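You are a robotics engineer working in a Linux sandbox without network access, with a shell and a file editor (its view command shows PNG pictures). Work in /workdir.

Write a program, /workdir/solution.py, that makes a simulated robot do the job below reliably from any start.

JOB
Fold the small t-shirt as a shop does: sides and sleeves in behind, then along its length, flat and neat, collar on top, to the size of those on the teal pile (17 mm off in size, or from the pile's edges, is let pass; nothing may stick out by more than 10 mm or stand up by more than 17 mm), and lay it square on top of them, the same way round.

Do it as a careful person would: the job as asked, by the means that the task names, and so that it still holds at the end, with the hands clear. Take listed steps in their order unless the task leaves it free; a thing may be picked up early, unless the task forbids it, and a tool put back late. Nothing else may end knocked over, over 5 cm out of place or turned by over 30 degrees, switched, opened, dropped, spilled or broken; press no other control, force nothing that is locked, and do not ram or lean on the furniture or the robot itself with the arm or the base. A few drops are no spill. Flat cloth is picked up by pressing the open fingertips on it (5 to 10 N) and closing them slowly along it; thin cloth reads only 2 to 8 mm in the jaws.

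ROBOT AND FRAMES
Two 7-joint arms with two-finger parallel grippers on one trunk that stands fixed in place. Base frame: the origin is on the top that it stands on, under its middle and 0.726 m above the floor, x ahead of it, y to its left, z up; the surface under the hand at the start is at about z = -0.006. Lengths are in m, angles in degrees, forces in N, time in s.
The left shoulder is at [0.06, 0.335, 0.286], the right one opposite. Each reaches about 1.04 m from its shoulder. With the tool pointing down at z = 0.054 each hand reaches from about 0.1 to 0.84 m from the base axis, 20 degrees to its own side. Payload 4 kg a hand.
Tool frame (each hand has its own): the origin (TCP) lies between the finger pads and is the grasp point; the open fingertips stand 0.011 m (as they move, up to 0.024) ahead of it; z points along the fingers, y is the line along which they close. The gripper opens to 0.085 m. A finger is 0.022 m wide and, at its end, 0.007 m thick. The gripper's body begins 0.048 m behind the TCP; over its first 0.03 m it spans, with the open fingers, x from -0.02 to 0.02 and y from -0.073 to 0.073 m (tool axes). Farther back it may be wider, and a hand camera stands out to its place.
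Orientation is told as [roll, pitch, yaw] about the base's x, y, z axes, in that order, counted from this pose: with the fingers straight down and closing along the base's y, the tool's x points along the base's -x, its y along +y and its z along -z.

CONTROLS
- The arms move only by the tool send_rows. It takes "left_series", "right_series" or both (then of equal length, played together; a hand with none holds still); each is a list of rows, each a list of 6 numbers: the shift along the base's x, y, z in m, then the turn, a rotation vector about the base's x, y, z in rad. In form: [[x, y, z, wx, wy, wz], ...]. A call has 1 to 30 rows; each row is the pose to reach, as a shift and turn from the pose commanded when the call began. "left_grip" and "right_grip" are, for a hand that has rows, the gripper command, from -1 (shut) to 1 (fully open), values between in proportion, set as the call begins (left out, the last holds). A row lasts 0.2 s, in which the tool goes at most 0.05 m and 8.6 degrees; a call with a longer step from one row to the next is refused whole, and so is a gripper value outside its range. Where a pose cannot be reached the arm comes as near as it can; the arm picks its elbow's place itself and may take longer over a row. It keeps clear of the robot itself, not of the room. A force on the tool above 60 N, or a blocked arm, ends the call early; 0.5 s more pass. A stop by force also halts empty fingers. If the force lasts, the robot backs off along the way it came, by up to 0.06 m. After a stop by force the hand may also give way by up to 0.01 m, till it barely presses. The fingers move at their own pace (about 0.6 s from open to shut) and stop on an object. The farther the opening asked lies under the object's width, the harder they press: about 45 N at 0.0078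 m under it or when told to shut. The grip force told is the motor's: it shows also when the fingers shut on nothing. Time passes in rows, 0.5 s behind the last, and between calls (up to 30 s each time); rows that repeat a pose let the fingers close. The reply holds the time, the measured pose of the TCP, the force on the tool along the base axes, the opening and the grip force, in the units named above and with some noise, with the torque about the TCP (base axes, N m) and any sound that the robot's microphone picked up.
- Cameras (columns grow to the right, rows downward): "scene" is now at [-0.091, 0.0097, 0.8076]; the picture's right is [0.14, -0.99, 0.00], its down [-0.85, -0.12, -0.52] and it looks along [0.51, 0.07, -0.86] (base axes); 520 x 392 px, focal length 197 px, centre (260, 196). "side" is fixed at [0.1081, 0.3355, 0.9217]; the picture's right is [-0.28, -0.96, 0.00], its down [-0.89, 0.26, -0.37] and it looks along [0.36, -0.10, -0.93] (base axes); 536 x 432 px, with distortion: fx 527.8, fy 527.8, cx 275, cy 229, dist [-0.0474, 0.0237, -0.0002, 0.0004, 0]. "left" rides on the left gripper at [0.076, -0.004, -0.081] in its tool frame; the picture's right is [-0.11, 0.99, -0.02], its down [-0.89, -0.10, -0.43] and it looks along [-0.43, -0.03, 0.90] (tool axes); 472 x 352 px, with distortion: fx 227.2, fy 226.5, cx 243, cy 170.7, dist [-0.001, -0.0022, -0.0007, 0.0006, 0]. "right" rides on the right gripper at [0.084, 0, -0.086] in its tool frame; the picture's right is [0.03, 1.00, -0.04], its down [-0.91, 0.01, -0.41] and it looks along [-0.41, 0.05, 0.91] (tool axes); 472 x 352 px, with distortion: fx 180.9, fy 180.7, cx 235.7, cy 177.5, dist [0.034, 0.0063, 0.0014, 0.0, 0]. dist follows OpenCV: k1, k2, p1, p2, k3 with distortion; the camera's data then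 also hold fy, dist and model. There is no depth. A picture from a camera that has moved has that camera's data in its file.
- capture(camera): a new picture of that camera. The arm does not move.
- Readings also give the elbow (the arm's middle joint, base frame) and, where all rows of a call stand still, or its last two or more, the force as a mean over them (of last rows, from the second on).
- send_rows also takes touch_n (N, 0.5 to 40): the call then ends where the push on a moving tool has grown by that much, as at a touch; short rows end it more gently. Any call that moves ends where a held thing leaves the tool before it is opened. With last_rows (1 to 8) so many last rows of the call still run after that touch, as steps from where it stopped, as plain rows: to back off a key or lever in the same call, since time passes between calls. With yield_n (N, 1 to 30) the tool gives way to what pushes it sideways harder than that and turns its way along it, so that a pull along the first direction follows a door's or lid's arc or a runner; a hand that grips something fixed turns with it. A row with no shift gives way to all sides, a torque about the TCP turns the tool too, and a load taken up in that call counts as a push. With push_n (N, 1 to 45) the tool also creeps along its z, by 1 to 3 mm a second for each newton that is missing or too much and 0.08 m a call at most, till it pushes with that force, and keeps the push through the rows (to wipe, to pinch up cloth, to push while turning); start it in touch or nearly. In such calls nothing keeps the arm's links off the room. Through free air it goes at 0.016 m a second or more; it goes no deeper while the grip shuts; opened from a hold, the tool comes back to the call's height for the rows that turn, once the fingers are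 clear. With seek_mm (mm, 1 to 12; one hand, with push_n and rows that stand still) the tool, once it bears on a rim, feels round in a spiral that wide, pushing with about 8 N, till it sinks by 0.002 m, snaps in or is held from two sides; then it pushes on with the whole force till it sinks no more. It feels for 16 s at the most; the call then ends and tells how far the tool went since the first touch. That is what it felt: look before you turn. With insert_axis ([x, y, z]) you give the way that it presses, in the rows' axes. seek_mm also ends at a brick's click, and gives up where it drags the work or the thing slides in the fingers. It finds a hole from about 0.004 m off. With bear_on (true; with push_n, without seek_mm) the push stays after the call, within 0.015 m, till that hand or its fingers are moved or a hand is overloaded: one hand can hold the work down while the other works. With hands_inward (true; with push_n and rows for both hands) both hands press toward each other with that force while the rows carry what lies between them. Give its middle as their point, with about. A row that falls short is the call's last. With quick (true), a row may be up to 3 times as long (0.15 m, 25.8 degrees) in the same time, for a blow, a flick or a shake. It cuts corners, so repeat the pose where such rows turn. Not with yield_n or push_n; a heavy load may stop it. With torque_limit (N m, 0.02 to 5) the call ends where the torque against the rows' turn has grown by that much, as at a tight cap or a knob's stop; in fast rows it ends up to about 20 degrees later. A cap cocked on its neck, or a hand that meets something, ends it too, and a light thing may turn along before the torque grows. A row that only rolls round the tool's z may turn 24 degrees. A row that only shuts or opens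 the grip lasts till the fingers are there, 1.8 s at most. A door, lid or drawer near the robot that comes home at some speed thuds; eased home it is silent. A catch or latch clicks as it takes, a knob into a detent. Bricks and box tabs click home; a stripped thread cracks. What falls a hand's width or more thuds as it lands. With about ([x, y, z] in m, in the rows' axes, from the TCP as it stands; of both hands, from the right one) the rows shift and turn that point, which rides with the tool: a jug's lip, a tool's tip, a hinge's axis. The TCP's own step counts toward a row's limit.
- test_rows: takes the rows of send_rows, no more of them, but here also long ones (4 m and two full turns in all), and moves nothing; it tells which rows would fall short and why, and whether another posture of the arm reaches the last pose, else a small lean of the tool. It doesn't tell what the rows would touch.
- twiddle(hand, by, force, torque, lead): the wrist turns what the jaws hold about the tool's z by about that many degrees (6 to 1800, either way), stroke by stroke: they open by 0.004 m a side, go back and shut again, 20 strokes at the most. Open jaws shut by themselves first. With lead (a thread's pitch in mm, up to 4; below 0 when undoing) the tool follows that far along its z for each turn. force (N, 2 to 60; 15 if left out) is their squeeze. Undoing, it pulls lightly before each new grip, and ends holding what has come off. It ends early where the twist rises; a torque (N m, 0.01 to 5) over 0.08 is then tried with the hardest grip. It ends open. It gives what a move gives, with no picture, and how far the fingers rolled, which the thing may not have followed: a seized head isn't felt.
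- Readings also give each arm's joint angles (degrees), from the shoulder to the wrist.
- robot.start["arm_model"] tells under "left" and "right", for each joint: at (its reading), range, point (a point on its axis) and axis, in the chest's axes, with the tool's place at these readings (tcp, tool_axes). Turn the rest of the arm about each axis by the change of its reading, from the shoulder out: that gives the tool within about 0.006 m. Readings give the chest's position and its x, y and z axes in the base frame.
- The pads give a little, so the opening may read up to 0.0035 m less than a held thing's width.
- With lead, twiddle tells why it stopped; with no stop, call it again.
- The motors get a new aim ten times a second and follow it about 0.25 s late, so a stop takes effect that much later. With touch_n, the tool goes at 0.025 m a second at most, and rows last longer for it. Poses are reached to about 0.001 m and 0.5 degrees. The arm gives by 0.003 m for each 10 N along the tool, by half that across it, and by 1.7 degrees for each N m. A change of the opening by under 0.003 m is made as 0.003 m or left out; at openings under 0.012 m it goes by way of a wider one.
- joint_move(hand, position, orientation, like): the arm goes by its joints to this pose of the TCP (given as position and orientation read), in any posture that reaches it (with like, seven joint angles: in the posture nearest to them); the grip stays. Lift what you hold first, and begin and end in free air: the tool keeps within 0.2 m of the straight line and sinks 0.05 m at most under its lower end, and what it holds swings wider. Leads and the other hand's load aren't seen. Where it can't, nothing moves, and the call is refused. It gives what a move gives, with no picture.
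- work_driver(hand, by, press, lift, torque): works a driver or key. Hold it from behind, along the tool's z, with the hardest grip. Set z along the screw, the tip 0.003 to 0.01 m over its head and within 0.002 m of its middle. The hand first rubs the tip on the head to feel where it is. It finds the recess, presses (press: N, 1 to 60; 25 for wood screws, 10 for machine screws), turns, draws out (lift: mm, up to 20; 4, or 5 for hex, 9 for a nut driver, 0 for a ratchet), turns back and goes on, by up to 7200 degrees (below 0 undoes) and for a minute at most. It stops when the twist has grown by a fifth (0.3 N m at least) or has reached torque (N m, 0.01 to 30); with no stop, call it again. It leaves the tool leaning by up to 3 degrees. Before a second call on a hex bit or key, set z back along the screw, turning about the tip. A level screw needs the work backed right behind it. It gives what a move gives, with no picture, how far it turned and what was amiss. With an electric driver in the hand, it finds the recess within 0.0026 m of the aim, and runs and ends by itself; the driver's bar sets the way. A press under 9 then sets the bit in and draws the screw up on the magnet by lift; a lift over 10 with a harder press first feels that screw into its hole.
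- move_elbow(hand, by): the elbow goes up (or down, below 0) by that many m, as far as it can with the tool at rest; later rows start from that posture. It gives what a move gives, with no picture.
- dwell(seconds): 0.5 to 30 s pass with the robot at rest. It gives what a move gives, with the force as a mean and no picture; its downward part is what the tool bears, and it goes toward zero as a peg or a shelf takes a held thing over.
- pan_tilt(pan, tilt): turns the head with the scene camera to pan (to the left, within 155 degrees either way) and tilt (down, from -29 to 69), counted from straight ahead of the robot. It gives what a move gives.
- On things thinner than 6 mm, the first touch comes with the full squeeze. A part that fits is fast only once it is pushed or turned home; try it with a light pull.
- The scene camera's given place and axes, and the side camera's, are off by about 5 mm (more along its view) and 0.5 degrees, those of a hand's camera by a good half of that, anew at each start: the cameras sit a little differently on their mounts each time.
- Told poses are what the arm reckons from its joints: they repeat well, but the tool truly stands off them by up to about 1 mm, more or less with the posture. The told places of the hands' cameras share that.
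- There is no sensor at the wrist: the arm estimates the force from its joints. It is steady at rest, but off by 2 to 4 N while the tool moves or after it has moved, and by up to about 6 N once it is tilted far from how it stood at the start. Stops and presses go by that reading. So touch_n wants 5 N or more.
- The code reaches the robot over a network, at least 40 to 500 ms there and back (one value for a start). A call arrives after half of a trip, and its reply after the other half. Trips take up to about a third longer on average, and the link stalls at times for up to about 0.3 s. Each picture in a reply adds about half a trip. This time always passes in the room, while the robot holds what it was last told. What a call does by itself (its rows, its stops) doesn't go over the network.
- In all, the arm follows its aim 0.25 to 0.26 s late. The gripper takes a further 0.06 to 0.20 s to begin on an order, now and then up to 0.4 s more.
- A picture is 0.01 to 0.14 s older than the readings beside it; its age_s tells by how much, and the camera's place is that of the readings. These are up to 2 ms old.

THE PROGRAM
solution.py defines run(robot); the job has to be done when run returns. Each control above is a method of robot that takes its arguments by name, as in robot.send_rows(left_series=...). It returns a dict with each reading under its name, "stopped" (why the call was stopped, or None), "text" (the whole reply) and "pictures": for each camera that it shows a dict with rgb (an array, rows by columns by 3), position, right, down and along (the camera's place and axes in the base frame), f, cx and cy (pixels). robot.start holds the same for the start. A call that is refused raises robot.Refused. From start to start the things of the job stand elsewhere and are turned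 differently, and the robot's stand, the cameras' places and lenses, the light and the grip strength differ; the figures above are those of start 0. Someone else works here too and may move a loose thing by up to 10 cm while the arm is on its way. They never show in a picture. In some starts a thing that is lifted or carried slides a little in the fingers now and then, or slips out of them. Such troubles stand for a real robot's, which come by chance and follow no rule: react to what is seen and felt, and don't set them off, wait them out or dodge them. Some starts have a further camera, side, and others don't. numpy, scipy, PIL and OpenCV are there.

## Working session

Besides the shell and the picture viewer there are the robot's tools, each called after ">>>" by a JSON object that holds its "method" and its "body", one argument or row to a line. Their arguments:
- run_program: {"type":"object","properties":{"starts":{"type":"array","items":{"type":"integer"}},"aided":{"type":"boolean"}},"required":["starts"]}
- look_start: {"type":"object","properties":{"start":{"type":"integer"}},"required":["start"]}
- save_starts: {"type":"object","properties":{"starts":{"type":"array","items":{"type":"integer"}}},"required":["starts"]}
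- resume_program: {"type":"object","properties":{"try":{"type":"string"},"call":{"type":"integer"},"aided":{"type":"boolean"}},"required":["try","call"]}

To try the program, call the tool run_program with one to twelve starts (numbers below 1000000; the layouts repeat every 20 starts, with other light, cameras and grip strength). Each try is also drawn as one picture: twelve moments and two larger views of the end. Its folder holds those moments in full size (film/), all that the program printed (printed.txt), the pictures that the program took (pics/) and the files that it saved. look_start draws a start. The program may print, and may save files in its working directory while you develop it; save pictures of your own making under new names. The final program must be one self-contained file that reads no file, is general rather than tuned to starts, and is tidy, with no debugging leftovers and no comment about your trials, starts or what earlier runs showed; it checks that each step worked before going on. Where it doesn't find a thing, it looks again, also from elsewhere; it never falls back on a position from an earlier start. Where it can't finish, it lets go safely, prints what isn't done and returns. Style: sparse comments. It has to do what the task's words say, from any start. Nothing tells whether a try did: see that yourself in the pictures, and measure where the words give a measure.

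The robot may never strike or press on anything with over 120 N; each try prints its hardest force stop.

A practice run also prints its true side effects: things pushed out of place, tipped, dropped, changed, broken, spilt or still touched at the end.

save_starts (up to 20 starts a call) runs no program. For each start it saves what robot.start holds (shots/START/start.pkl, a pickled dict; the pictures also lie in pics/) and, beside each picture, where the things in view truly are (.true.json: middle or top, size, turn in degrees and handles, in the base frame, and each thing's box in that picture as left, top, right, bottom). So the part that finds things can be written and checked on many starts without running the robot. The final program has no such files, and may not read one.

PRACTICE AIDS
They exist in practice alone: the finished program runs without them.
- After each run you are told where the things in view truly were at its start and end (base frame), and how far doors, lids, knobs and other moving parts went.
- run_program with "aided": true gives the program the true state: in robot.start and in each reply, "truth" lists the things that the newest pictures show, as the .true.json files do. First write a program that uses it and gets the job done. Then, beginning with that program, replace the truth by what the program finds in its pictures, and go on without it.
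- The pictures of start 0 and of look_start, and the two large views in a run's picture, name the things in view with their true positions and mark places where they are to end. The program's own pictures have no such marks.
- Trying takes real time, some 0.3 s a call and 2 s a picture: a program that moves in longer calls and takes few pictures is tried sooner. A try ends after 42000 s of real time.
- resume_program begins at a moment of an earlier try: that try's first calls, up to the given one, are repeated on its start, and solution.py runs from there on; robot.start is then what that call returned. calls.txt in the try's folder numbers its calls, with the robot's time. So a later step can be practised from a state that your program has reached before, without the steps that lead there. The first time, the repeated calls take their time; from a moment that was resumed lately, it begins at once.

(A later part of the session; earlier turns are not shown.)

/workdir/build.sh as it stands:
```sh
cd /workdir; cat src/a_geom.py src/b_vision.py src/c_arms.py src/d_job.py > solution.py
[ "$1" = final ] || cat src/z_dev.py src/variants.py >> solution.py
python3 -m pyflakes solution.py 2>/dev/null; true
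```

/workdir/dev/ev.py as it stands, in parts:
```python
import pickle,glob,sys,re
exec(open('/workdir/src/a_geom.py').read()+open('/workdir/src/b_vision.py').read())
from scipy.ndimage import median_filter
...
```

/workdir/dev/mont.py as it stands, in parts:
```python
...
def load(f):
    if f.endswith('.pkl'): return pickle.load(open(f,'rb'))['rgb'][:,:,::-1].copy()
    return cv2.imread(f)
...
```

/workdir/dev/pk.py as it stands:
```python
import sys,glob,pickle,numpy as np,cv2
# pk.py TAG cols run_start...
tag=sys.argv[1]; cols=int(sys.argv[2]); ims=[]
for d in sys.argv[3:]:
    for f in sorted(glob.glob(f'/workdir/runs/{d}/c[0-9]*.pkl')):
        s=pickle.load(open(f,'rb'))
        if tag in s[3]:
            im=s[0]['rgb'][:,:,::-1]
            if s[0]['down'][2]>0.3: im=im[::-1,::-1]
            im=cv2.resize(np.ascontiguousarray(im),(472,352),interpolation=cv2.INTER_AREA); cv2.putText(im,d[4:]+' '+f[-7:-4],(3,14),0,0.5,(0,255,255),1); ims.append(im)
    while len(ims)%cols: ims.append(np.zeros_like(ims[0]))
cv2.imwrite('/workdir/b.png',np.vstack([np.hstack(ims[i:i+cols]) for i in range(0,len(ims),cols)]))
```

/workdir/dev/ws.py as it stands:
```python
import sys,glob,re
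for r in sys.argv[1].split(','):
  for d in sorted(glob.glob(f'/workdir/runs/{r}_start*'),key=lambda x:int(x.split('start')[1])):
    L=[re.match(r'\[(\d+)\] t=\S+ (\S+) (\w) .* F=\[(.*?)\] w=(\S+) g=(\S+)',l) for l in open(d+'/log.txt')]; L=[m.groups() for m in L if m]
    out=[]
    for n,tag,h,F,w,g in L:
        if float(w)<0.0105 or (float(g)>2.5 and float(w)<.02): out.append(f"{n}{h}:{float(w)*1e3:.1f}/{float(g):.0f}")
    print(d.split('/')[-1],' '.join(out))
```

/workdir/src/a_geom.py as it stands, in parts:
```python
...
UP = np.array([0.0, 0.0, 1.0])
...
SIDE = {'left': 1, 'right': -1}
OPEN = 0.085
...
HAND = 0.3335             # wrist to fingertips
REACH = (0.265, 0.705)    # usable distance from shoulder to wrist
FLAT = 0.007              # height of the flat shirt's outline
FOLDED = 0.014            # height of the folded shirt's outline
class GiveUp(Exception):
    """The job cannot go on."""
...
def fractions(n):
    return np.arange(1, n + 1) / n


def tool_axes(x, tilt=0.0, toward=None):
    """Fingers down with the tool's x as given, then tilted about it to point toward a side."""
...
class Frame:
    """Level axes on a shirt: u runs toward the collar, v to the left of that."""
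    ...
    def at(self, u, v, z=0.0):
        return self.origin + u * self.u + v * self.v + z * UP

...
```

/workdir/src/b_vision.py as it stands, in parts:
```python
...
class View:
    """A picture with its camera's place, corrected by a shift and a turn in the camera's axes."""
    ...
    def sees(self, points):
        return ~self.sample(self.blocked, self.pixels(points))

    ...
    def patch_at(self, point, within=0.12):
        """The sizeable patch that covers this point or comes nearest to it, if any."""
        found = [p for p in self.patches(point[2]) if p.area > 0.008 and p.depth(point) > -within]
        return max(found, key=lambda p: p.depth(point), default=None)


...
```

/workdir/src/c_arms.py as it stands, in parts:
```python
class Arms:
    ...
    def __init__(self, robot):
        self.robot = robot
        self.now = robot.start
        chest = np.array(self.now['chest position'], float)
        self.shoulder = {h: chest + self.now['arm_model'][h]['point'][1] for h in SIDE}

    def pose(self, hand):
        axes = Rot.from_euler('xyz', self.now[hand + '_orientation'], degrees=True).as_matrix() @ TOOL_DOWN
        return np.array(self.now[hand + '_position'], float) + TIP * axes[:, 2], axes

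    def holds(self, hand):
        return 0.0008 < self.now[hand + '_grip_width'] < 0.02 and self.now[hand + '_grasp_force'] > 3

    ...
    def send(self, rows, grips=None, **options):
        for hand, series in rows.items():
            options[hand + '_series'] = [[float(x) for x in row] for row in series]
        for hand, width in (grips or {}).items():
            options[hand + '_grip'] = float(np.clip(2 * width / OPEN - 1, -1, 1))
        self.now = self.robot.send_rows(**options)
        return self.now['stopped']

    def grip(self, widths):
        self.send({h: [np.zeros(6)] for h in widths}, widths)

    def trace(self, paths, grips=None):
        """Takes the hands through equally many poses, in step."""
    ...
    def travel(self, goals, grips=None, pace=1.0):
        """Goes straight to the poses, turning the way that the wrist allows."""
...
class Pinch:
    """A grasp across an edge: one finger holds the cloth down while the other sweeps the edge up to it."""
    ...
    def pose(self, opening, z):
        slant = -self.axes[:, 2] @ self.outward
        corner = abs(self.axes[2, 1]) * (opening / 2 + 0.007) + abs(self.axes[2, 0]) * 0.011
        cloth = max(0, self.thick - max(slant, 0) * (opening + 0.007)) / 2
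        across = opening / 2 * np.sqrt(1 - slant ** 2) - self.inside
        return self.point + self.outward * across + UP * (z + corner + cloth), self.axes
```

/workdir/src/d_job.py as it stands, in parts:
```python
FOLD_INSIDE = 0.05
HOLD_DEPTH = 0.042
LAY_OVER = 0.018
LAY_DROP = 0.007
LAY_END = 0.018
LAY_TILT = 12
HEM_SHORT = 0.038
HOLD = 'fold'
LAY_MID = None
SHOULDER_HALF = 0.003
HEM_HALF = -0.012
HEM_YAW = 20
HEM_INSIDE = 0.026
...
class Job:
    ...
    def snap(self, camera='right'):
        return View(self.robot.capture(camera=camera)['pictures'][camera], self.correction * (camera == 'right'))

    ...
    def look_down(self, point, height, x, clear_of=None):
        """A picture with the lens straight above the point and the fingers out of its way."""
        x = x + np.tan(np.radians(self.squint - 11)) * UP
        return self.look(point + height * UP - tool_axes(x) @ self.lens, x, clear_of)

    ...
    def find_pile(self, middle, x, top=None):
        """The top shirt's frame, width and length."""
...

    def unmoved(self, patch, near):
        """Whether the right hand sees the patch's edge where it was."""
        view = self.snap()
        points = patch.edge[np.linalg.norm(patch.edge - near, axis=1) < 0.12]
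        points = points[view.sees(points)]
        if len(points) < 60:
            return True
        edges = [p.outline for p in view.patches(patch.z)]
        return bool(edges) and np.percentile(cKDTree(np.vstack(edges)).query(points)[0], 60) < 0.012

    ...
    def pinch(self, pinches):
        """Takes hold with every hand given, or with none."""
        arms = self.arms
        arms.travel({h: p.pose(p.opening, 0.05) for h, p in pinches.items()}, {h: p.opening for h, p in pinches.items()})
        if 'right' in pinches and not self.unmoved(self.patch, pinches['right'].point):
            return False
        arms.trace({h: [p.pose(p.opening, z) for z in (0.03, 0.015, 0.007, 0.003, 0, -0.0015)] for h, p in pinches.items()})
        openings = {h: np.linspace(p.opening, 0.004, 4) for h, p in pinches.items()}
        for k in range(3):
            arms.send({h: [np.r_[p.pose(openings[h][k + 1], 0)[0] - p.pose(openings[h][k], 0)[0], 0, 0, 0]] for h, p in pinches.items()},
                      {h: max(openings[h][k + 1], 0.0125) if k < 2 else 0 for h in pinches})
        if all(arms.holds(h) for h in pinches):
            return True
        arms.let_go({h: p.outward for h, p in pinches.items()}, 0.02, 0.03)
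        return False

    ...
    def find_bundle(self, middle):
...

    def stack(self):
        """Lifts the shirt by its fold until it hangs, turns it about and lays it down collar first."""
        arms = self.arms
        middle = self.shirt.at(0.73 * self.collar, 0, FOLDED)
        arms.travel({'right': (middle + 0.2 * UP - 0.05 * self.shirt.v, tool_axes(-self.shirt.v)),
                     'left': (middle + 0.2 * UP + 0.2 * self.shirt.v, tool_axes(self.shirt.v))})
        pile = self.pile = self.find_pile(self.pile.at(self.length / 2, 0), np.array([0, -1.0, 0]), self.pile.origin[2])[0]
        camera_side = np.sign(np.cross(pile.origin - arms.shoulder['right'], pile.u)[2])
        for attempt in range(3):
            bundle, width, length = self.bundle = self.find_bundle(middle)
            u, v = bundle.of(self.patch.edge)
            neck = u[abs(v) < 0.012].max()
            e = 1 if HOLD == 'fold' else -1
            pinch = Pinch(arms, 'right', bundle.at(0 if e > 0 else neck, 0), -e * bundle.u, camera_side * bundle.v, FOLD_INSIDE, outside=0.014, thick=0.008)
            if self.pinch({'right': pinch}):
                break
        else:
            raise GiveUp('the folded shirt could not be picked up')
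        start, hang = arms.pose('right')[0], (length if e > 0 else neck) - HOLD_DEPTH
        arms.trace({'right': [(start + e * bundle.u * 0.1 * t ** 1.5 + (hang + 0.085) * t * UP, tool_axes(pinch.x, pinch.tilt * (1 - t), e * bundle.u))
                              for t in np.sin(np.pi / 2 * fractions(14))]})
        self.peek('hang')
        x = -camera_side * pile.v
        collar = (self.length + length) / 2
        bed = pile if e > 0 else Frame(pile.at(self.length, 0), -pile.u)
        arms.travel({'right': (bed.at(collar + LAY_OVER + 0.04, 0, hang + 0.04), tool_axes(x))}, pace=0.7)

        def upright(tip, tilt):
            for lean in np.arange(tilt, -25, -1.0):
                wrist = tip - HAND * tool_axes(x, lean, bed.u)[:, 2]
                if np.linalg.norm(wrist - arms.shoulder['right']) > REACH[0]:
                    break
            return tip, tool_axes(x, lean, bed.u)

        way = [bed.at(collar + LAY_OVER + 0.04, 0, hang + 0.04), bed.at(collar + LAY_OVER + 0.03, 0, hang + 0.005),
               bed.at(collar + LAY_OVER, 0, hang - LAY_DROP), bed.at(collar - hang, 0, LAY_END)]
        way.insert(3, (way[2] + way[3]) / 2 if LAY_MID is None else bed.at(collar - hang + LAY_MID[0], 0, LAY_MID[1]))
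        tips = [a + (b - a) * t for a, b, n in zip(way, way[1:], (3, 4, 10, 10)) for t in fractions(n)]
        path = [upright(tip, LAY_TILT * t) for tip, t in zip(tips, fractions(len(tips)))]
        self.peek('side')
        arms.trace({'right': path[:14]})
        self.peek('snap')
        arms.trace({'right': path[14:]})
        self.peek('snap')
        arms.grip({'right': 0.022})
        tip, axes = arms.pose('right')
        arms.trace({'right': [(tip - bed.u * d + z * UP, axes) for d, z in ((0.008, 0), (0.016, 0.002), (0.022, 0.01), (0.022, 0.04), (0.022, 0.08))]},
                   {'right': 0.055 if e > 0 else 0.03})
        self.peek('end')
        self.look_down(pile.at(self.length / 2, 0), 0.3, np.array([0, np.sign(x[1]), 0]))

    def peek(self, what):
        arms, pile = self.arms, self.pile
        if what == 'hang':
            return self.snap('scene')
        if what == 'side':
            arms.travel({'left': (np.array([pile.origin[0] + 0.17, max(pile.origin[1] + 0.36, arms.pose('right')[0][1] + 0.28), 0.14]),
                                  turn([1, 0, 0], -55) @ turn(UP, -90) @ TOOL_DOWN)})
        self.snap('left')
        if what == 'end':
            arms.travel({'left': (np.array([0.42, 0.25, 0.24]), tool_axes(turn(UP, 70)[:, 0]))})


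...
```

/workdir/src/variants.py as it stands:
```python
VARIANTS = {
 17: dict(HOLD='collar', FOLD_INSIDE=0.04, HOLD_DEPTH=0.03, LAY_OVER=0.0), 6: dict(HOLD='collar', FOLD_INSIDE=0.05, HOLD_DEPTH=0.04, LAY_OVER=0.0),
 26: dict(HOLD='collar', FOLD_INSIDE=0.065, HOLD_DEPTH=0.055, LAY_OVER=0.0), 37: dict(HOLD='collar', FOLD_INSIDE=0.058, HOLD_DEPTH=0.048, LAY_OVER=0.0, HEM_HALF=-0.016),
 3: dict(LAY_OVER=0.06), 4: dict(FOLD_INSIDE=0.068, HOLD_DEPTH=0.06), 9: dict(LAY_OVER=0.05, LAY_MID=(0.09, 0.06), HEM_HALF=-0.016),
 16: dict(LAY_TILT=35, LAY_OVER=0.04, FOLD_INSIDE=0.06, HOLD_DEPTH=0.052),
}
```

View /workdir/b.png

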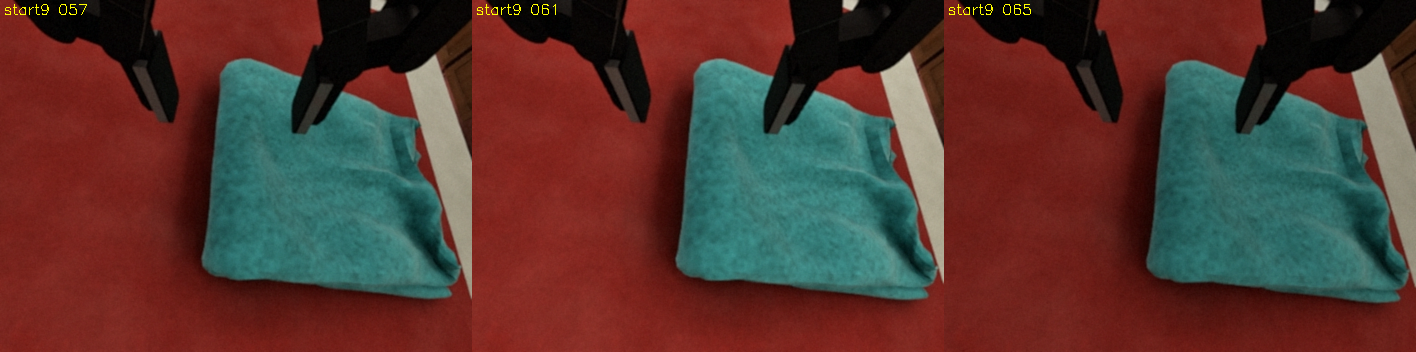

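```bash
cd /workdir && cat > dev/um.py <<'E'
import pickle,glob,sys,re
exec(open('/workdir/src/a_geom.py').read()+open('/workdir/src/b_vision.py').read())
for d in sorted(sum([glob.glob(f'/workdir/runs/{r}_start*') for r in sys.argv[1].split(',')],[])):
    J=pickle.load(open(d+'/job.pk','rb')); S=[pickle.load(open(f,'rb')) for f in sorted(glob.glob(d+'/c[0-9]*.pkl'))]
    sh=Frame(*J['shirt'][1:]); out=[]
    for a,b in zip(S,S[1:]):
        if 'unmoved' in b[3]:
            z=FOLDED if 'bundle' in a[3] else FLAT
            patch=View(a[0],a[1]).patch_at(sh.at(.3,0,z)); view=View(b[0],b[1])
            now=view.patch_at(sh.at(.3,0,z),0.3)
            e=now.outline[np.linalg.norm(now.outline-view.place,axis=1)<.28]; e2=now.edge[np.linalg.norm(now.edge-view.place,axis=1)<.28]
            g=cKDTree(patch.outline).query(e2)[0] if len(e2) else [0]
            p=patch.edge[np.linalg.norm(patch.edge-view.place,axis=1)<.28]; p=p[view.sees(p)]; h=cKDTree(now.outline).query(p)[0]
            out.append('%d:%.0f/%.0f|%d:%.0f/%.0f'%(len(e2),*np.percentile(g,[50,75])*1e3,len(p),*np.percentile(h,[50,75])*1e3))
    print(d.split('/')[-1],'  '.join(out))
E
python3 dev/um.py 010,011
```

```text
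010_start1 973:2/3|408:2/3  1075:5/6|268:5/6  929:4/5|357:4/6  1384:7/12|710:3/10
010_start15 958:3/3|489:3/3  968:3/4|483:3/4  1120:3/5|299:3/5  980:5/5|398:5/5  1626:9/11|826:7/10
011_start16 1083:3/3|541:2/3  1095:3/3|538:2/3  1140:3/4|444:3/4  1163:3/4|417:3/6  1665:5/7|1019:5/7
011_start17 919:1/2|453:1/2  322:5/5|165:5/5  459:5/6|198:5/6  1343:3/5|985:4/10
011_start26 1003:1/2|496:1/2  1002:5/5|287:4/5  1117:5/6|331:6/8
011_start3 1011:2/3|539:2/3  1198:2/4|475:2/4  1210:3/5|484:3/5  1205:2/4|467:2/7  1883:7/10|1014:7/10
011_start37 1205:3/4|653:3/4
011_start4 979:1/1|485:1/1
011_start6 1045:1/1|494:1/1  626:6/9|130:6/10  832:4/4|304:4/8  1411:3/7|1025:4/7
011_start9 1083:3/3|553:3/3  1238:5/7|343:3/6  1163:3/3|445:3/4  1598:8/12|1251:8/13  1783:9/13|1235:8/13  1414:7/11|1235:9/13
```

```bash
cd /workdir && python3 - <<'E'
import re
p='src/c_arms.py'; s=open(p).read()
s=s.replace("return 0.0008 < self.now[hand + '_grip_width'] < 0.02 and self.now[hand + '_grasp_force'] > 3","return hand in self.shut and self.now[hand + '_grip_width'] > 0.0007")
s=s.replace("        self.now = robot.start\n","        self.now = robot.start\n        self.shut = set()\n")
s=s.replace("""            options[hand + '_grip'] = float(np.clip(2 * width / OPEN - 1, -1, 1))
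""","""            options[hand + '_grip'] = float(np.clip(2 * width / OPEN - 1, -1, 1))
            (self.shut.discard if width else self.shut.add)(hand)
""")
open(p,'w').write(s)
p='src/d_job.py'; s=open(p).read()
s=s.replace("""    def unmoved(self, patch, near):""","""    def unmoved(self, patch):""").replace("np.linalg.norm(patch.edge - near, axis=1) < 0.12","np.linalg.norm(patch.edge - view.place, axis=1) < 0.28").replace("query(points)[0], 60) < 0.012","query(points)[0], 75) < 0.021").replace("self.unmoved(self.patch, pinches['right'].point)","self.unmoved(self.patch)")
a=s.index("    def stack(self):"); b=s.index("    def peek(")
s=s[:a]+'''    def stack(self):
        """Lifts the shirt by its fold until it hangs, turns it about and lays it down collar first."""
        arms = self.arms
        middle = self.shirt.at(0.73 * self.collar, 0, FOLDED)
        arms.travel({'right': (middle + 0.2 * UP - 0.05 * self.shirt.v, tool_axes(-self.shirt.v)),
                     'left': (middle + 0.2 * UP + 0.2 * self.shirt.v, tool_axes(self.shirt.v))})
        pile = self.pile = self.find_pile(self.pile.at(self.length / 2, 0), np.array([0, -1.0, 0]), self.pile.origin[2])[0]
        camera_side = np.sign(np.cross(pile.origin - arms.shoulder['right'], pile.u)[2])
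        for attempt in range(3):
            bundle, width, length = self.bundle = self.find_bundle(middle)
            shift = (self.length - length) / 2
            if HOLD == 'fold':
                pinch = Pinch(arms, 'right', bundle.origin, -bundle.u, camera_side * bundle.v, FOLD_INSIDE, outside=0.014, tilt=PINCH_TILT, thick=0.008)
                bed, extent, x = Frame(pile.at(shift, 0), pile.u), length, -camera_side * pile.v
            else:
                side = SIDE[HOLD]
                pinch = Pinch(arms, 'right', bundle.at(GRASP_U * length, side * width / 2), side * bundle.v, bundle.u, FOLD_INSIDE, outside=0.014, tilt=PINCH_TILT, thick=0.008)
                bed, extent, x = Frame(pile.at(shift + GRASP_U * length, -side * width / 2), side * pile.v), width, pile.u
            if self.pinch({'right': pinch}):
                break
        else:
            raise GiveUp('the folded shirt could not be picked up')
        start, hang = arms.pose('right')[0], extent - HOLD_DEPTH
        arms.trace({'right': [(start - pinch.outward * 0.5 * hang * t ** 1.5 + (hang + 0.085) * t * UP, tool_axes(pinch.x, HANG_TILT * t - pinch.tilt * (1 - t), pinch.outward))
                              for t in np.sin(np.pi / 2 * fractions(14))]})
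        self.peek('hang')

        def upright(tip, tilt):
            for lean in np.arange(tilt, -25, -1.0):
                wrist = tip - HAND * tool_axes(x, lean, bed.u)[:, 2]
                if np.linalg.norm(wrist - arms.shoulder['right']) > REACH[0]:
                    break
            return tip, tool_axes(x, lean, bed.u)

        way = [bed.at(extent + LAY_OVER + 0.04, 0, hang + 0.04), bed.at(extent + LAY_OVER + 0.03, 0, hang + 0.005),
               bed.at(extent + LAY_OVER, 0, hang - LAY_DROP), bed.at(extent - hang, 0, LAY_END)]
        arms.travel({'right': upright(way[0] + 0.02 * UP, HANG_TILT)}, pace=0.7)
        way.insert(3, (way[2] + way[3]) / 2 if LAY_MID is None else bed.at(extent - hang + LAY_MID[0], 0, LAY_MID[1]))
        tips = [a + (b - a) * t for a, b, n in zip(way, way[1:], (3, 4, 10, 10)) for t in fractions(n)]
        path = [upright(tip, HANG_TILT + (LAY_TILT - HANG_TILT) * t) for tip, t in zip(tips, fractions(len(tips)))]
        self.peek('side')
        arms.trace({'right': path[:14]})
        self.peek('snap')
        arms.trace({'right': path[14:]})
        self.peek('snap')
        arms.grip({'right': 0.022})
        tip, axes = arms.pose('right')
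        arms.trace({'right': [(tip - bed.u * d + z * UP, axes) for d, z in ((0.008, 0), (0.016, 0.002), (0.022, 0.01), (0.022, 0.04), (0.022, 0.08))]},
                   {'right': 0.055})
        self.peek('end')
        self.look_down(pile.at(self.length / 2, 0), 0.3, np.array([0, np.sign(x[1]), 0]))

'''+s[b:]
s=s.replace("HOLD = 'fold'\n","HOLD = 'fold'\nGRASP_U = 0.52\nHANG_TILT = 0\nPINCH_TILT = 12\n")
s=s.replace("""            return self.snap('scene')
""","""            return self.snap('scene'), self.snap('right')
""")
open(p,'w').write(s)
open('src/variants.py','w').write('''R = dict(HOLD='right', LAY_OVER=0.02, LAY_TILT=30)
F = dict(LAY_TILT=35, LAY_OVER=0.03)
VARIANTS = {
 17: dict(R, FOLD_INSIDE=0.05, HOLD_DEPTH=0.04), 6: dict(R, FOLD_INSIDE=0.06, HOLD_DEPTH=0.05),
 26: dict(R, FOLD_INSIDE=0.04, HOLD_DEPTH=0.03), 37: dict(R, HOLD='left', FOLD_INSIDE=0.055, HOLD_DEPTH=0.045, HANG_TILT=35, LAY_TILT=50),
 7: dict(R, FOLD_INSIDE=0.05, HOLD_DEPTH=0.042, HANG_TILT=25, LAY_TILT=45),
 3: dict(F, FOLD_INSIDE=0.06, HOLD_DEPTH=0.05, HANG_TILT=30), 4: dict(F, FOLD_INSIDE=0.068, HOLD_DEPTH=0.058), 9: dict(F, FOLD_INSIDE=0.06, HOLD_DEPTH=0.05),
}
''')
E
sh build.sh; python3 dev/fake.py 17 37 7 3 2>&1 | tail -20
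```

```text
17 154 4 4.3
37 153 4 4.1
7 155 4 4.5
3 154 4 4.8
```

>>> {"method": "run_program", "body": {
  "starts": [17,6,26,37,7,3,4,9],
  "aided": true
}}

```text
start 17: the program ran to its end; ended at 160 s after 82 calls; force stops 0; side effects: none; picture: runs/012_start17/film.png
truly, at the start (base frame, m): small t-shirt middle [0.411, -0.018, 0.004], its own corners (two of the hem, then the upper outer ends) [[0.166, -0.165, 0.003], [0.194, 0.167, 0.004], [0.547, 0.223, 0.005], [0.504, -0.28, 0.005]], the middle of its top edge [0.613, -0.035, 0.003], 100% lying open; folded t-shirt middle [0.386, -0.479, 0.027]; easter banner middle [0.447, 0.35, 0.071], turned -97.0 degrees; folded t-shirt middle [0.384, -0.487, 0.007]; dark red mat middle [0.378, -0.007, 0.0], turned -97.0 degrees; banner block middle [0.45, 0.378, 0.01], turned -97.0 degrees; plaster lamb middle [0.33, 0.391, 0.038], turned -176.0 degrees
truly, at the end (base frame, m): small t-shirt middle [0.373, -0.476, 0.052], its own corners (two of the hem, then the upper outer ends) [[0.456, -0.555, 0.047], [0.374, -0.509, 0.039], [0.451, -0.457, 0.05], [0.326, -0.522, 0.061]], the middle of its top edge [0.419, -0.577, 0.043], 26% lying open; folded t-shirt middle [0.386, -0.479, 0.026]; easter banner middle [0.447, 0.35, 0.071], turned -97.0 degrees; folded t-shirt middle [0.384, -0.487, 0.007]; banner block middle [0.45, 0.378, 0.01], turned -97.0 degrees; plaster lamb middle [0.33, 0.391, 0.038], turned -176.0 degrees; dark red mat middle [0.378, -0.007, 0.0], turned -97.0 degrees; checked napkin middle [0.645, 0.441, 0.009], its own corners [[0.565, 0.57, -0.002], [0.542, 0.356, -0.002], [0.72, 0.302, -0.002], [0.742, 0.536, -0.002]], 48% lying open; square basket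 middle [0.403, 0.566, 0.013], turned -95.0 degrees

start 6: the program ran to its end; ended at 154 s after 80 calls; force stops 0; side effects: none; picture: runs/012_start6/film.png
truly, at the start (base frame, m): small t-shirt middle [0.434, -0.099, -0.001], its own corners (two of the hem, then the upper outer ends) [[0.208, -0.273, -0.002], [0.196, 0.059, -0.001], [0.539, 0.157, -0.001], [0.557, -0.347, -0.001]], the middle of its top edge [0.636, -0.092, -0.002], 100% lying open; easter banner middle [0.476, 0.307, 0.066], turned -91.0 degrees; dark red mat middle [0.412, -0.078, -0.005], turned -93.0 degrees; banner block middle [0.477, 0.335, 0.005], turned -91.0 degrees; folded t-shirt middle [0.315, -0.518, 0.022]; plaster lamb middle [0.309, 0.318, 0.033], turned -167.0 degrees; folded t-shirt middle [0.321, -0.524, 0.002]; checked napkin middle [0.629, 0.393, 0.004], its own corners [[0.542, 0.517, -0.007], [0.531, 0.301, -0.007], [0.712, 0.258, -0.007], [0.72, 0.493, -0.007]], 48% lying open
truly, at the end (base frame, m): small t-shirt middle [0.307, -0.513, 0.044], its own corners (two of the hem, then the upper outer ends) [[0.415, -0.489, 0.042], [0.388, -0.591, 0.034], [0.334, -0.448, 0.041], [0.319, -0.573, 0.041]], the middle of its top edge [0.418, -0.516, 0.04], 29% lying open; easter banner middle [0.476, 0.307, 0.066], turned -91.0 degrees; folded t-shirt middle [0.315, -0.517, 0.021]; folded t-shirt middle [0.321, -0.524, 0.002]; banner block middle [0.477, 0.335, 0.005], turned -91.0 degrees; plaster lamb middle [0.309, 0.318, 0.033], turned -167.0 degrees; checked napkin middle [0.629, 0.393, 0.004], its own corners [[0.542, 0.517, -0.007], [0.531, 0.301, -0.007], [0.712, 0.258, -0.007], [0.72, 0.493, -0.007]], 48% lying open; square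 basket middle [0.387, 0.508, 0.008], turned -80.0 degrees; dark red mat middle [0.412, -0.078, -0.005], turned -93.0 degrees

start 26: the program ran to its end; ended at 182 s after 80 calls; force stops 0; side effects: none; picture: runs/012_start26/film.png
truly, at the start (base frame, m): small t-shirt middle [0.434, -0.099, -0.001], its own corners (two of the hem, then the upper outer ends) [[0.208, -0.273, -0.002], [0.196, 0.059, -0.001], [0.539, 0.157, -0.001], [0.557, -0.347, -0.001]], the middle of its top edge [0.636, -0.092, -0.002], 100% lying open; easter banner middle [0.476, 0.307, 0.066], turned -91.0 degrees; dark red mat middle [0.412, -0.078, -0.005], turned -93.0 degrees; folded t-shirt middle [0.315, -0.518, 0.022]; folded t-shirt middle [0.321, -0.524, 0.002]; banner block middle [0.477, 0.335, 0.005], turned -91.0 degrees; plaster lamb middle [0.309, 0.318, 0.033], turned -167.0 degrees
truly, at the end (base frame, m): small t-shirt middle [0.303, -0.526, 0.044], its own corners (two of the hem, then the upper outer ends) [[0.405, -0.516, 0.042], [0.381, -0.646, -0.006], [0.337, -0.473, 0.037], [0.308, -0.581, 0.041]], the middle of its top edge [0.41, -0.54, 0.04], 28% lying open; easter banner middle [0.476, 0.307, 0.066], turned -91.0 degrees; folded t-shirt middle [0.315, -0.516, 0.021]; folded t-shirt middle [0.321, -0.524, 0.002]; banner block middle [0.477, 0.335, 0.005], turned -91.0 degrees; plaster lamb middle [0.309, 0.318, 0.033], turned -167.0 degrees; checked napkin middle [0.629, 0.393, 0.004], its own corners [[0.542, 0.517, -0.007], [0.531, 0.301, -0.007], [0.712, 0.258, -0.007], [0.72, 0.493, -0.007]], 48% lying open; square basket middle [0.387, 0.508, 0.008], turned -80.0 degrees; dark red mat middle [0.412, -0.078,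 -0.005], turned -93.0 degrees

start 37: the program ran to its end; ended at 163 s after 82 calls; force stops 0; side effects: none; picture: runs/012_start37/film.png
truly, at the start (base frame, m): small t-shirt middle [0.411, -0.019, 0.004], its own corners (two of the hem, then the upper outer ends) [[0.166, -0.165, 0.003], [0.194, 0.167, 0.004], [0.547, 0.223, 0.005], [0.504, -0.28, 0.005]], the middle of its top edge [0.613, -0.036, 0.003], 100% lying open; easter banner middle [0.447, 0.35, 0.071], turned -97.0 degrees; banner block middle [0.45, 0.377, 0.01], turned -97.0 degrees; dark red mat middle [0.378, -0.007, 0.0], turned -97.0 degrees; folded t-shirt middle [0.386, -0.479, 0.027]; plaster lamb middle [0.33, 0.39, 0.038], turned -176.0 degrees; folded t-shirt middle [0.384, -0.487, 0.007]; checked napkin middle [0.645, 0.441, 0.009], its own corners [[0.565, 0.57, -0.002], [0.542, 0.355, -0.002], [0.72, 0.301, -0.002], [0.742, 0.536, -0.002]], 48% lying open
truly, at the end (base frame, m): small t-shirt middle [0.4, -0.463, 0.049], its own corners (two of the hem, then the upper outer ends) [[0.498, -0.477, -0.001], [0.428, -0.544, 0.042], [0.46, -0.461, 0.046], [0.353, -0.501, 0.05]], the middle of its top edge [0.456, -0.544, 0.04], 26% lying open; folded t-shirt middle [0.381, -0.482, 0.026]; easter banner middle [0.447, 0.35, 0.071], turned -97.0 degrees; folded t-shirt middle [0.383, -0.488, 0.007]; banner block middle [0.45, 0.377, 0.01], turned -97.0 degrees; plaster lamb middle [0.33, 0.39, 0.038], turned -176.0 degrees; dark red mat middle [0.378, -0.007, 0.0], turned -97.0 degrees; checked napkin middle [0.645, 0.441, 0.009], its own corners [[0.565, 0.57, -0.002], [0.542, 0.355, -0.002], [0.72, 0.301, -0.002], [0.742, 0.536, -0.002]],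 48% lying open; square basket middle [0.404, 0.565, 0.013], turned -95.0 degrees

start 7: the program ran to its end; ended at 154 s after 81 calls; force stops 0; side effects: none; picture: runs/012_start7/film.png
truly, at the start (base frame, m): small t-shirt middle [0.444, 0.017, -0.002], its own corners (two of the hem, then the upper outer ends) [[0.245, -0.188, -0.003], [0.186, 0.14, -0.002], [0.512, 0.285, -0.002], [0.601, -0.211, -0.002]], the middle of its top edge [0.643, 0.053, -0.003], 100% lying open; easter banner middle [0.415, 0.363, 0.065], turned -93.0 degrees; dark red mat middle [0.46, -0.01, -0.006], turned -84.0 degrees; banner block middle [0.416, 0.391, 0.004], turned -93.0 degrees; plaster lamb middle [0.279, 0.363, 0.032], turned -177.0 degrees; folded t-shirt middle [0.406, -0.476, 0.021]; folded t-shirt middle [0.414, -0.478, 0.001]
truly, at the end (base frame, m): small t-shirt middle [0.4, -0.482, 0.043], its own corners (two of the hem, then the upper outer ends) [[0.485, -0.412, 0.041], [0.531, -0.533, 0.038], [0.389, -0.412, 0.04], [0.437, -0.532, 0.044]], the middle of its top edge [0.502, -0.438, 0.037], 27% lying open; folded t-shirt middle [0.405, -0.472, 0.02]; folded t-shirt middle [0.414, -0.477, 0.001]; easter banner middle [0.415, 0.363, 0.065], turned -93.0 degrees; banner block middle [0.416, 0.391, 0.004], turned -93.0 degrees; plaster lamb middle [0.279, 0.363, 0.032], turned -177.0 degrees; dark red mat middle [0.46, -0.01, -0.006], turned -84.0 degrees; checked napkin middle [0.574, 0.487, 0.003], its own corners [[0.467, 0.594, -0.008], [0.493, 0.38, -0.008], [0.678, 0.367, -0.008], [0.647, 0.601, -0.008]], 48% lying open; square basket middle [0.316, 0.55, 0.007], turned -76.0 degrees

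start 3: the program ran to its end; ended at 156 s after 79 calls; force stops 0; side effects: none; picture: runs/012_start3/film.png
truly, at the start (base frame, m): small t-shirt middle [0.478, -0.011, -0.002], its own corners (two of the hem, then the upper outer ends) [[0.267, -0.204, -0.003], [0.228, 0.126, -0.002], [0.561, 0.253, -0.001], [0.621, -0.248, -0.001]], the middle of its top edge [0.678, 0.013, -0.007], 100% lying open; easter banner middle [0.479, 0.365, 0.065], turned -94.0 degrees; banner block middle [0.481, 0.392, 0.004], turned -94.0 degrees; plaster lamb middle [0.316, 0.375, 0.032], turned -180.0 degrees; folded t-shirt middle [0.478, -0.464, 0.021]; folded t-shirt middle [0.486, -0.466, 0.001]; dark red mat middle [0.394, 0.004, -0.006], turned -87.0 degrees; checked napkin middle [0.626, 0.483, 0.003], its own corners [[0.526, 0.597, -0.008], [0.537, 0.382, -0.008], [0.721, 0.357, -0.008], [0.706, 0.592, -0.008]], 48% lying open
truly, at the end (base frame, m): small t-shirt middle [0.477, -0.466, 0.045], its own corners (two of the hem, then the upper outer ends) [[0.55, -0.397, 0.038], [0.557, -0.419, 0.038], [0.488, -0.421, 0.059], [0.526, -0.495, 0.047]], the middle of its top edge [0.566, -0.404, 0.033], 23% lying open; folded t-shirt middle [0.476, -0.465, 0.02]; folded t-shirt middle [0.486, -0.466, 0.001]; easter banner middle [0.479, 0.365, 0.065], turned -94.0 degrees; plaster lamb middle [0.316, 0.375, 0.032], turned -180.0 degrees; banner block middle [0.481, 0.392, 0.004], turned -94.0 degrees; dark red mat middle [0.394, 0.004, -0.006], turned -87.0 degrees; checked napkin middle [0.626, 0.483, 0.003], its own corners [[0.526, 0.597, -0.008], [0.537, 0.382, -0.008], [0.721, 0.357, -0.008], [0.706, 0.592, -0.008]], 48% lying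 open; square basket middle [0.376, 0.578, 0.007], turned -91.0 degrees

start 4: the program ran to its end; ended at 62 s after 25 calls; force stops 0; side effects: gift tee is still touched; picture: runs/012_start4/film.png
truly, at the start (base frame, m): small t-shirt middle [0.419, 0.006, -0.002], its own corners (two of the hem, then the upper outer ends) [[0.209, -0.186, -0.002], [0.169, 0.144, -0.002], [0.502, 0.271, -0.001], [0.563, -0.23, -0.001]], the middle of its top edge [0.62, 0.031, -0.002], 100% lying open; easter banner middle [0.422, 0.378, 0.065], turned -92.0 degrees; banner block middle [0.423, 0.406, 0.004], turned -92.0 degrees; plaster lamb middle [0.295, 0.407, 0.032], turned -168.0 degrees; dark red mat middle [0.411, 0.017, -0.006], turned -95.0 degrees; checked napkin middle [0.612, 0.486, 0.003], its own corners [[0.521, 0.607, -0.007], [0.516, 0.391, -0.007], [0.698, 0.353, -0.007], [0.7, 0.588, -0.007]], 48% lying open; folded t-shirt middle [0.399, -0.413, 0.022]; folded t-shirt middle [0.404, -0.42, 0.002]; square basket middle [0.352, 0.587, 0.007], turned -79.0 degrees
truly, at the end (base frame, m): small t-shirt middle [0.413, 0.041, 0.001], its own corners (two of the hem, then the upper outer ends) [[0.195, -0.032, 0.006], [0.169, 0.145, -0.001], [0.503, 0.27, 0.0], [0.526, 0.055, 0.016]], the middle of its top edge [0.618, 0.028, -0.002], 78% lying open; dark red mat middle [0.411, 0.017, -0.006], turned -95.0 degrees; easter banner middle [0.422, 0.378, 0.065], turned -92.0 degrees; banner block middle [0.423, 0.406, 0.004], turned -92.0 degrees; plaster lamb middle [0.295, 0.407, 0.032], turned -168.0 degrees; checked napkin middle [0.612, 0.486, 0.003], its own corners [[0.521, 0.607, -0.007], [0.516, 0.391, -0.007],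 [0.698, 0.353, -0.007], [0.7, 0.588, -0.007]], 48% lying open; folded t-shirt middle [0.399, -0.413, 0.022]; folded t-shirt middle [0.404, -0.42, 0.002]
FAILED ['fold the right side in'] Slipped('the cloth slipped out of the fingers')

start 9: the program ran to its end; ended at 180 s after 81 calls; force stops 0; side effects: none; picture: runs/012_start9/film.png
truly, at the start (base frame, m): small t-shirt middle [0.44, -0.026, 0.002], its own corners (two of the hem, then the upper outer ends) [[0.233, -0.222, 0.002], [0.188, 0.108, 0.002], [0.519, 0.24, 0.003], [0.588, -0.26, 0.003]], the middle of its top edge [0.641, 0.002, 0.002], 100% lying open; easter banner middle [0.408, 0.342, 0.069], turned -87.0 degrees; dark red mat middle [0.41, -0.02, -0.002], turned -83.0 degrees; banner block middle [0.407, 0.369, 0.008], turned -87.0 degrees; plaster lamb middle [0.26, 0.344, 0.036], turned -174.0 degrees; folded t-shirt middle [0.428, -0.484, 0.026]; folded t-shirt middle [0.431, -0.492, 0.006]
truly, at the end (base frame, m): small t-shirt middle [0.418, -0.475, 0.047], its own corners (two of the hem, then the upper outer ends) [[0.533, -0.457, 0.041], [0.494, -0.51, 0.041], [0.467, -0.438, 0.057], [0.413, -0.535, 0.049]], the middle of its top edge [0.522, -0.53, 0.037], 26% lying open; folded t-shirt middle [0.425, -0.482, 0.024]; folded t-shirt middle [0.431, -0.492, 0.005]; easter banner middle [0.408, 0.342, 0.069], turned -87.0 degrees; banner block middle [0.407, 0.369, 0.008], turned -87.0 degrees; plaster lamb middle [0.26, 0.344, 0.036], turned -174.0 degrees; checked napkin middle [0.565, 0.469, 0.007], its own corners [[0.459, 0.578, -0.003], [0.482, 0.363, -0.003], [0.667, 0.348, -0.003], [0.639, 0.582, -0.003]], 48% lying open; dark red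 mat middle [0.41, -0.02, -0.002], turned -83.0 degrees; square basket middle [0.312, 0.558, 0.011], turned -80.0 degrees
```

```bash
cd /workdir && python3 dev/ev.py 012; python3 dev/ws.py 012
```

```text
== 3 {'LAY_TILT': 35, 'LAY_OVER': 0.03, 'FOLD_INSIDE': 0.06, 'HOLD_DEPTH': 0.05, 'HANG_TILT': 30} T 155 pinches 4
   pile [180, 220, 29] bundle [175, 230] tops [32, 35] over f/c/l/r [-6, 15, -2, -2] duck [100, -4] H50/98 [36, 53]
   true c [107, -4] corners [[24, 83], [22, -78], [222, 42], [217, -76]] neck [215, 5] hem [[205, 19], [200, -4]] top/mean [51, 20] pile c [[107, -3]]
== 4 {'LAY_TILT': 35, 'LAY_OVER': 0.03, 'FOLD_INSIDE': 0.068, 'HOLD_DEPTH': 0.058} T 61 pinches 1
    NOTE 25 fold_side/trace ['stopped in row 12 (left hand): the held thing left the tool; the commanded pose is now the measured one']
    <run_path>.Slipped: the cloth slipped out of the fingers
== 6 {'HOLD': 'right', 'LAY_OVER': 0.02, 'LAY_TILT': 30, 'FOLD_INSIDE': 0.06, 'HOLD_DEPTH': 0.05} T 153 pinches 4
   pile [179, 218, 31] bundle [178, 237] tops [25, 38] over f/c/l/r [2, 12, 10, 25] duck [86, 4] H50/98 [28, 45]
   true c [102, 1] corners [[13, 90], [6, -72], [202, 98], [198, -106]] neck [213, 3] hem [[208, 30], [186, -73]] top/mean [50, 17] pile c [[110, -3]]
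== 7 {'HOLD': 'right', 'LAY_OVER': 0.02, 'LAY_TILT': 45, 'FOLD_INSIDE': 0.05, 'HOLD_DEPTH': 0.042, 'HANG_TILT': 25} T 153 pinches 4
   pile [180, 219, 26] bundle [173, 234] tops [30, 41] over f/c/l/r [-2, 12, -5, 31] duck [86, -14] H50/98 [32, 50]
   true c [101, -7] corners [[17, 83], [15, -81], [212, 73], [188, -121]] neck [212, -14] hem [[209, 17], [195, -112]] top/mean [50, 21] pile c [[110, 0]]
== 9 {'LAY_TILT': 35, 'LAY_OVER': 0.03, 'FOLD_INSIDE': 0.06, 'HOLD_DEPTH': 0.05} T 179 pinches 4
   pile [180, 220, 28] bundle [175, 235] tops [30, 33] over f/c/l/r [4, 12, -4, 4] duck [98, -3] H50/98 [33, 52]
   true c [98, 1] corners [[5, 76], [22, -89], [213, 73], [217, -73]] neck [215, -5] hem [[194, 66], [181, 1]] top/mean [54, 19] pile c [[107, -2]]
== 17 {'HOLD': 'right', 'LAY_OVER': 0.02, 'LAY_TILT': 30, 'FOLD_INSIDE': 0.05, 'HOLD_DEPTH': 0.04} T 159 pinches 4
   pile [180, 218, 30] bundle [172, 234] tops [32, 36] over f/c/l/r [-3, 6, -3, 21] duck [90, -33] H50/98 [33, 64]
   true c [101, -12] corners [[30, 74], [13, -83], [207, 80], [209, -96]] neck [212, -25] hem [[212, 18], [130, -28]] top/mean [66, 20] pile c [[111, -2]]
== 26 {'HOLD': 'right', 'LAY_OVER': 0.02, 'LAY_TILT': 30, 'FOLD_INSIDE': 0.04, 'HOLD_DEPTH': 0.03} T 181 pinches 4
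   pile [178, 217, 31] bundle [178, 237] tops [27, 40] over f/c/l/r [4, 8, 3, 32] duck [80, -20] H50/98 [29, 55]
   true c [98, -11] corners [[16, 80], [8, -89], [202, 80], [183, -137]] neck [205, -20] hem [[199, 4], [181, -127]] top/mean [55, 16] pile c [[109, -1]]
== 37 {'HOLD': 'left', 'LAY_OVER': 0.02, 'LAY_TILT': 50, 'FOLD_INSIDE': 0.055, 'HOLD_DEPTH': 0.045, 'HANG_TILT': 35} T 163 pinches 4
   pile [181, 220, 28] bundle [175, 234] tops [26, 36] over f/c/l/r [6, 0, 39, -4] duck [83, 32] H50/98 [34, 52]
   true c [105, 17] corners [[30, 104], [13, -55], [189, 129], [203, -68]] neck [203, 23] hem [[168, 94], [189, -1]] top/mean [58, 19] pile c [[111, -9]]
012_start3 23l:2.0/32 23r:3.2/5 24l:2.0/32 24r:3.2/4 34l:3.2/5 34r:2.4/7 35l:2.8/5 35r:2.4/6 45l:5.2/5 45r:4.8/9 46l:3.2/32 46r:4.0/7 59r:8.4/26 60r:8.0/24 63r:6.0/18 66r:6.0/18 68r:6.4/19
012_start4 24l:1.7/6 24r:3.1/7 25l:0.0/0 25r:3.1/7
012_start6 24l:2.1/35 24r:4.0/10 25l:2.1/35 25r:4.0/10 35l:2.7/15 35r:2.1/35 36l:2.7/16 36r:2.1/35 45r:2.7/10 46l:3.6/12 46r:2.3/35 47l:3.6/11 47r:2.3/35 60r:10.5/35 61r:10.1/34 64r:10.1/34 67r:10.1/34 69r:10.1/33
012_start7 24l:2.4/4 24r:3.2/37 25l:1.2/36 25r:3.2/37 36l:3.2/38 36r:2.0/37 37l:3.2/36 37r:2.0/37 47l:3.2/38 47r:4.0/7 48l:3.2/36 48r:4.0/7 61r:10.0/36 62r:9.2/34 65r:8.8/34 68r:8.8/33 70r:8.8/34
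012_start9 24l:1.6/6 24r:4.8/4 25l:1.3/4 25r:4.8/4 35l:4.8/4 35r:2.9/5 36l:3.2/30 36r:2.9/4 47l:3.2/30 47r:4.5/6 48l:3.2/30 48r:4.0/5 61r:8.8/25 62r:8.0/23 65r:6.4/18 68r:6.1/18 70r:6.4/18
012_start17 25l:2.0/12 25r:2.4/29 26l:2.0/12 26r:2.4/28 37l:4.4/8 37r:2.4/29 38l:4.4/7 38r:2.4/29 48l:3.6/29 48r:4.4/7 49l:3.6/29 49r:4.0/5 62r:8.8/29 63r:8.4/28 66r:8.4/28 69r:8.4/28 71r:8.4/28
012_start26 23l:1.6/28 23r:2.4/28 24l:1.6/27 24r:2.4/29 35l:4.4/9 35r:3.6/3 36l:4.4/7 36r:2.4/28 46l:4.0/6 46r:4.0/6 47l:4.0/5 47r:3.6/5 59r:19.6/3 60r:7.6/19 61r:7.2/18 64r:7.2/17 67r:7.2/17 69r:7.2/18
012_start37 24l:1.6/24 24r:5.6/2 25l:1.6/24 25r:3.5/24 37l:2.9/9 37r:2.4/24 38l:2.9/9 38r:2.4/24 48l:4.8/5 48r:6.7/3 49l:4.5/3 49r:4.0/24 62r:10.9/24 63r:9.1/18 66r:9.1/18 69r:9.1/17 71r:9.1/18
```

View /workdir/a.png

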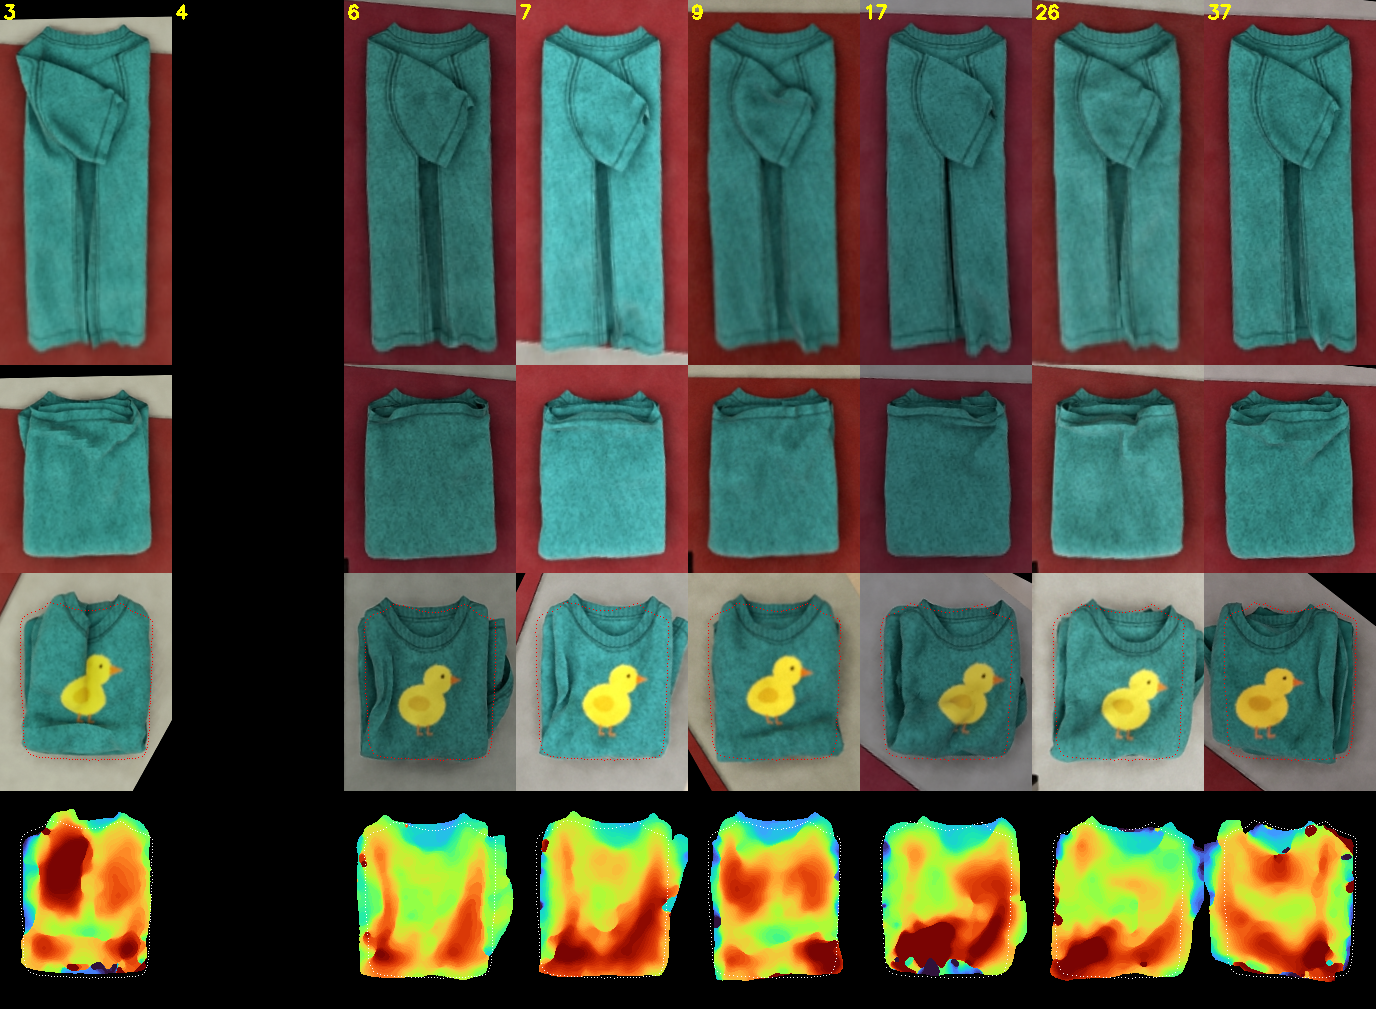

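```bash
cd /workdir && python3 dev/pk.py peek 3 012_start3 012_start9; grep -h 'pinch\|fold_side/trace' runs/012_start4/log.txt | grep ' l p' | cut -c1-220
```

```text
[19] t=51.1 fold_side/pinch/travel/trace l p=[0.2264, -0.1852, 0.074] o=[11.2, 3.1, 7.8] F=[-1.2, -0.6, -0.7] w=0.0326 g=0.1 q=[47, 67, -61, 67, 50, 84, 70] 
[21] t=53.8 fold_side/pinch/trace l p=[0.2271, -0.1852, 0.0238] o=[11.0, 2.5, 7.9] F=[0.4, -1.4, 0.0] w=0.0326 g=0.1 q=[47, 71, -60, 69, 53, 80, 68] 
[22] t=55.4 fold_side/pinch l p=[0.2263, -0.1818, 0.0234] o=[10.9, 2.5, 7.9] F=[-1.4, -2.3, 0.3] w=0.0228 g=0.5 q=[47, 71, -60, 70, 53, 79, 67] 
[23] t=57.0 fold_side/pinch l p=[0.2262, -0.1765, 0.0227] o=[10.8, 2.4, 7.9] F=[1.5, -1.7, 1.7] w=0.0109 g=0.2 q=[46, 71, -60, 72, 54, 79, 67] 
[24] t=58.5 fold_side/pinch l p=[0.2247, -0.1729, 0.0224] o=[11.0, 2.6, 7.9] F=[-0.8, -1.9, 0.9] w=0.0017 g=5.6 q=[46, 71, -60, 72, 53, 78, 67] 
[25] t=61.9 fold_side/trace l p=[0.2042, -0.0214, 0.0298] o=[-14.9, 0.1, 7.3] F=[-0.9, -1.1, -0.5] w=0.0 g=0.0 q=[24, 51, -58, 132, 95, 36, 19] stopped in row 12 (left hand):
```

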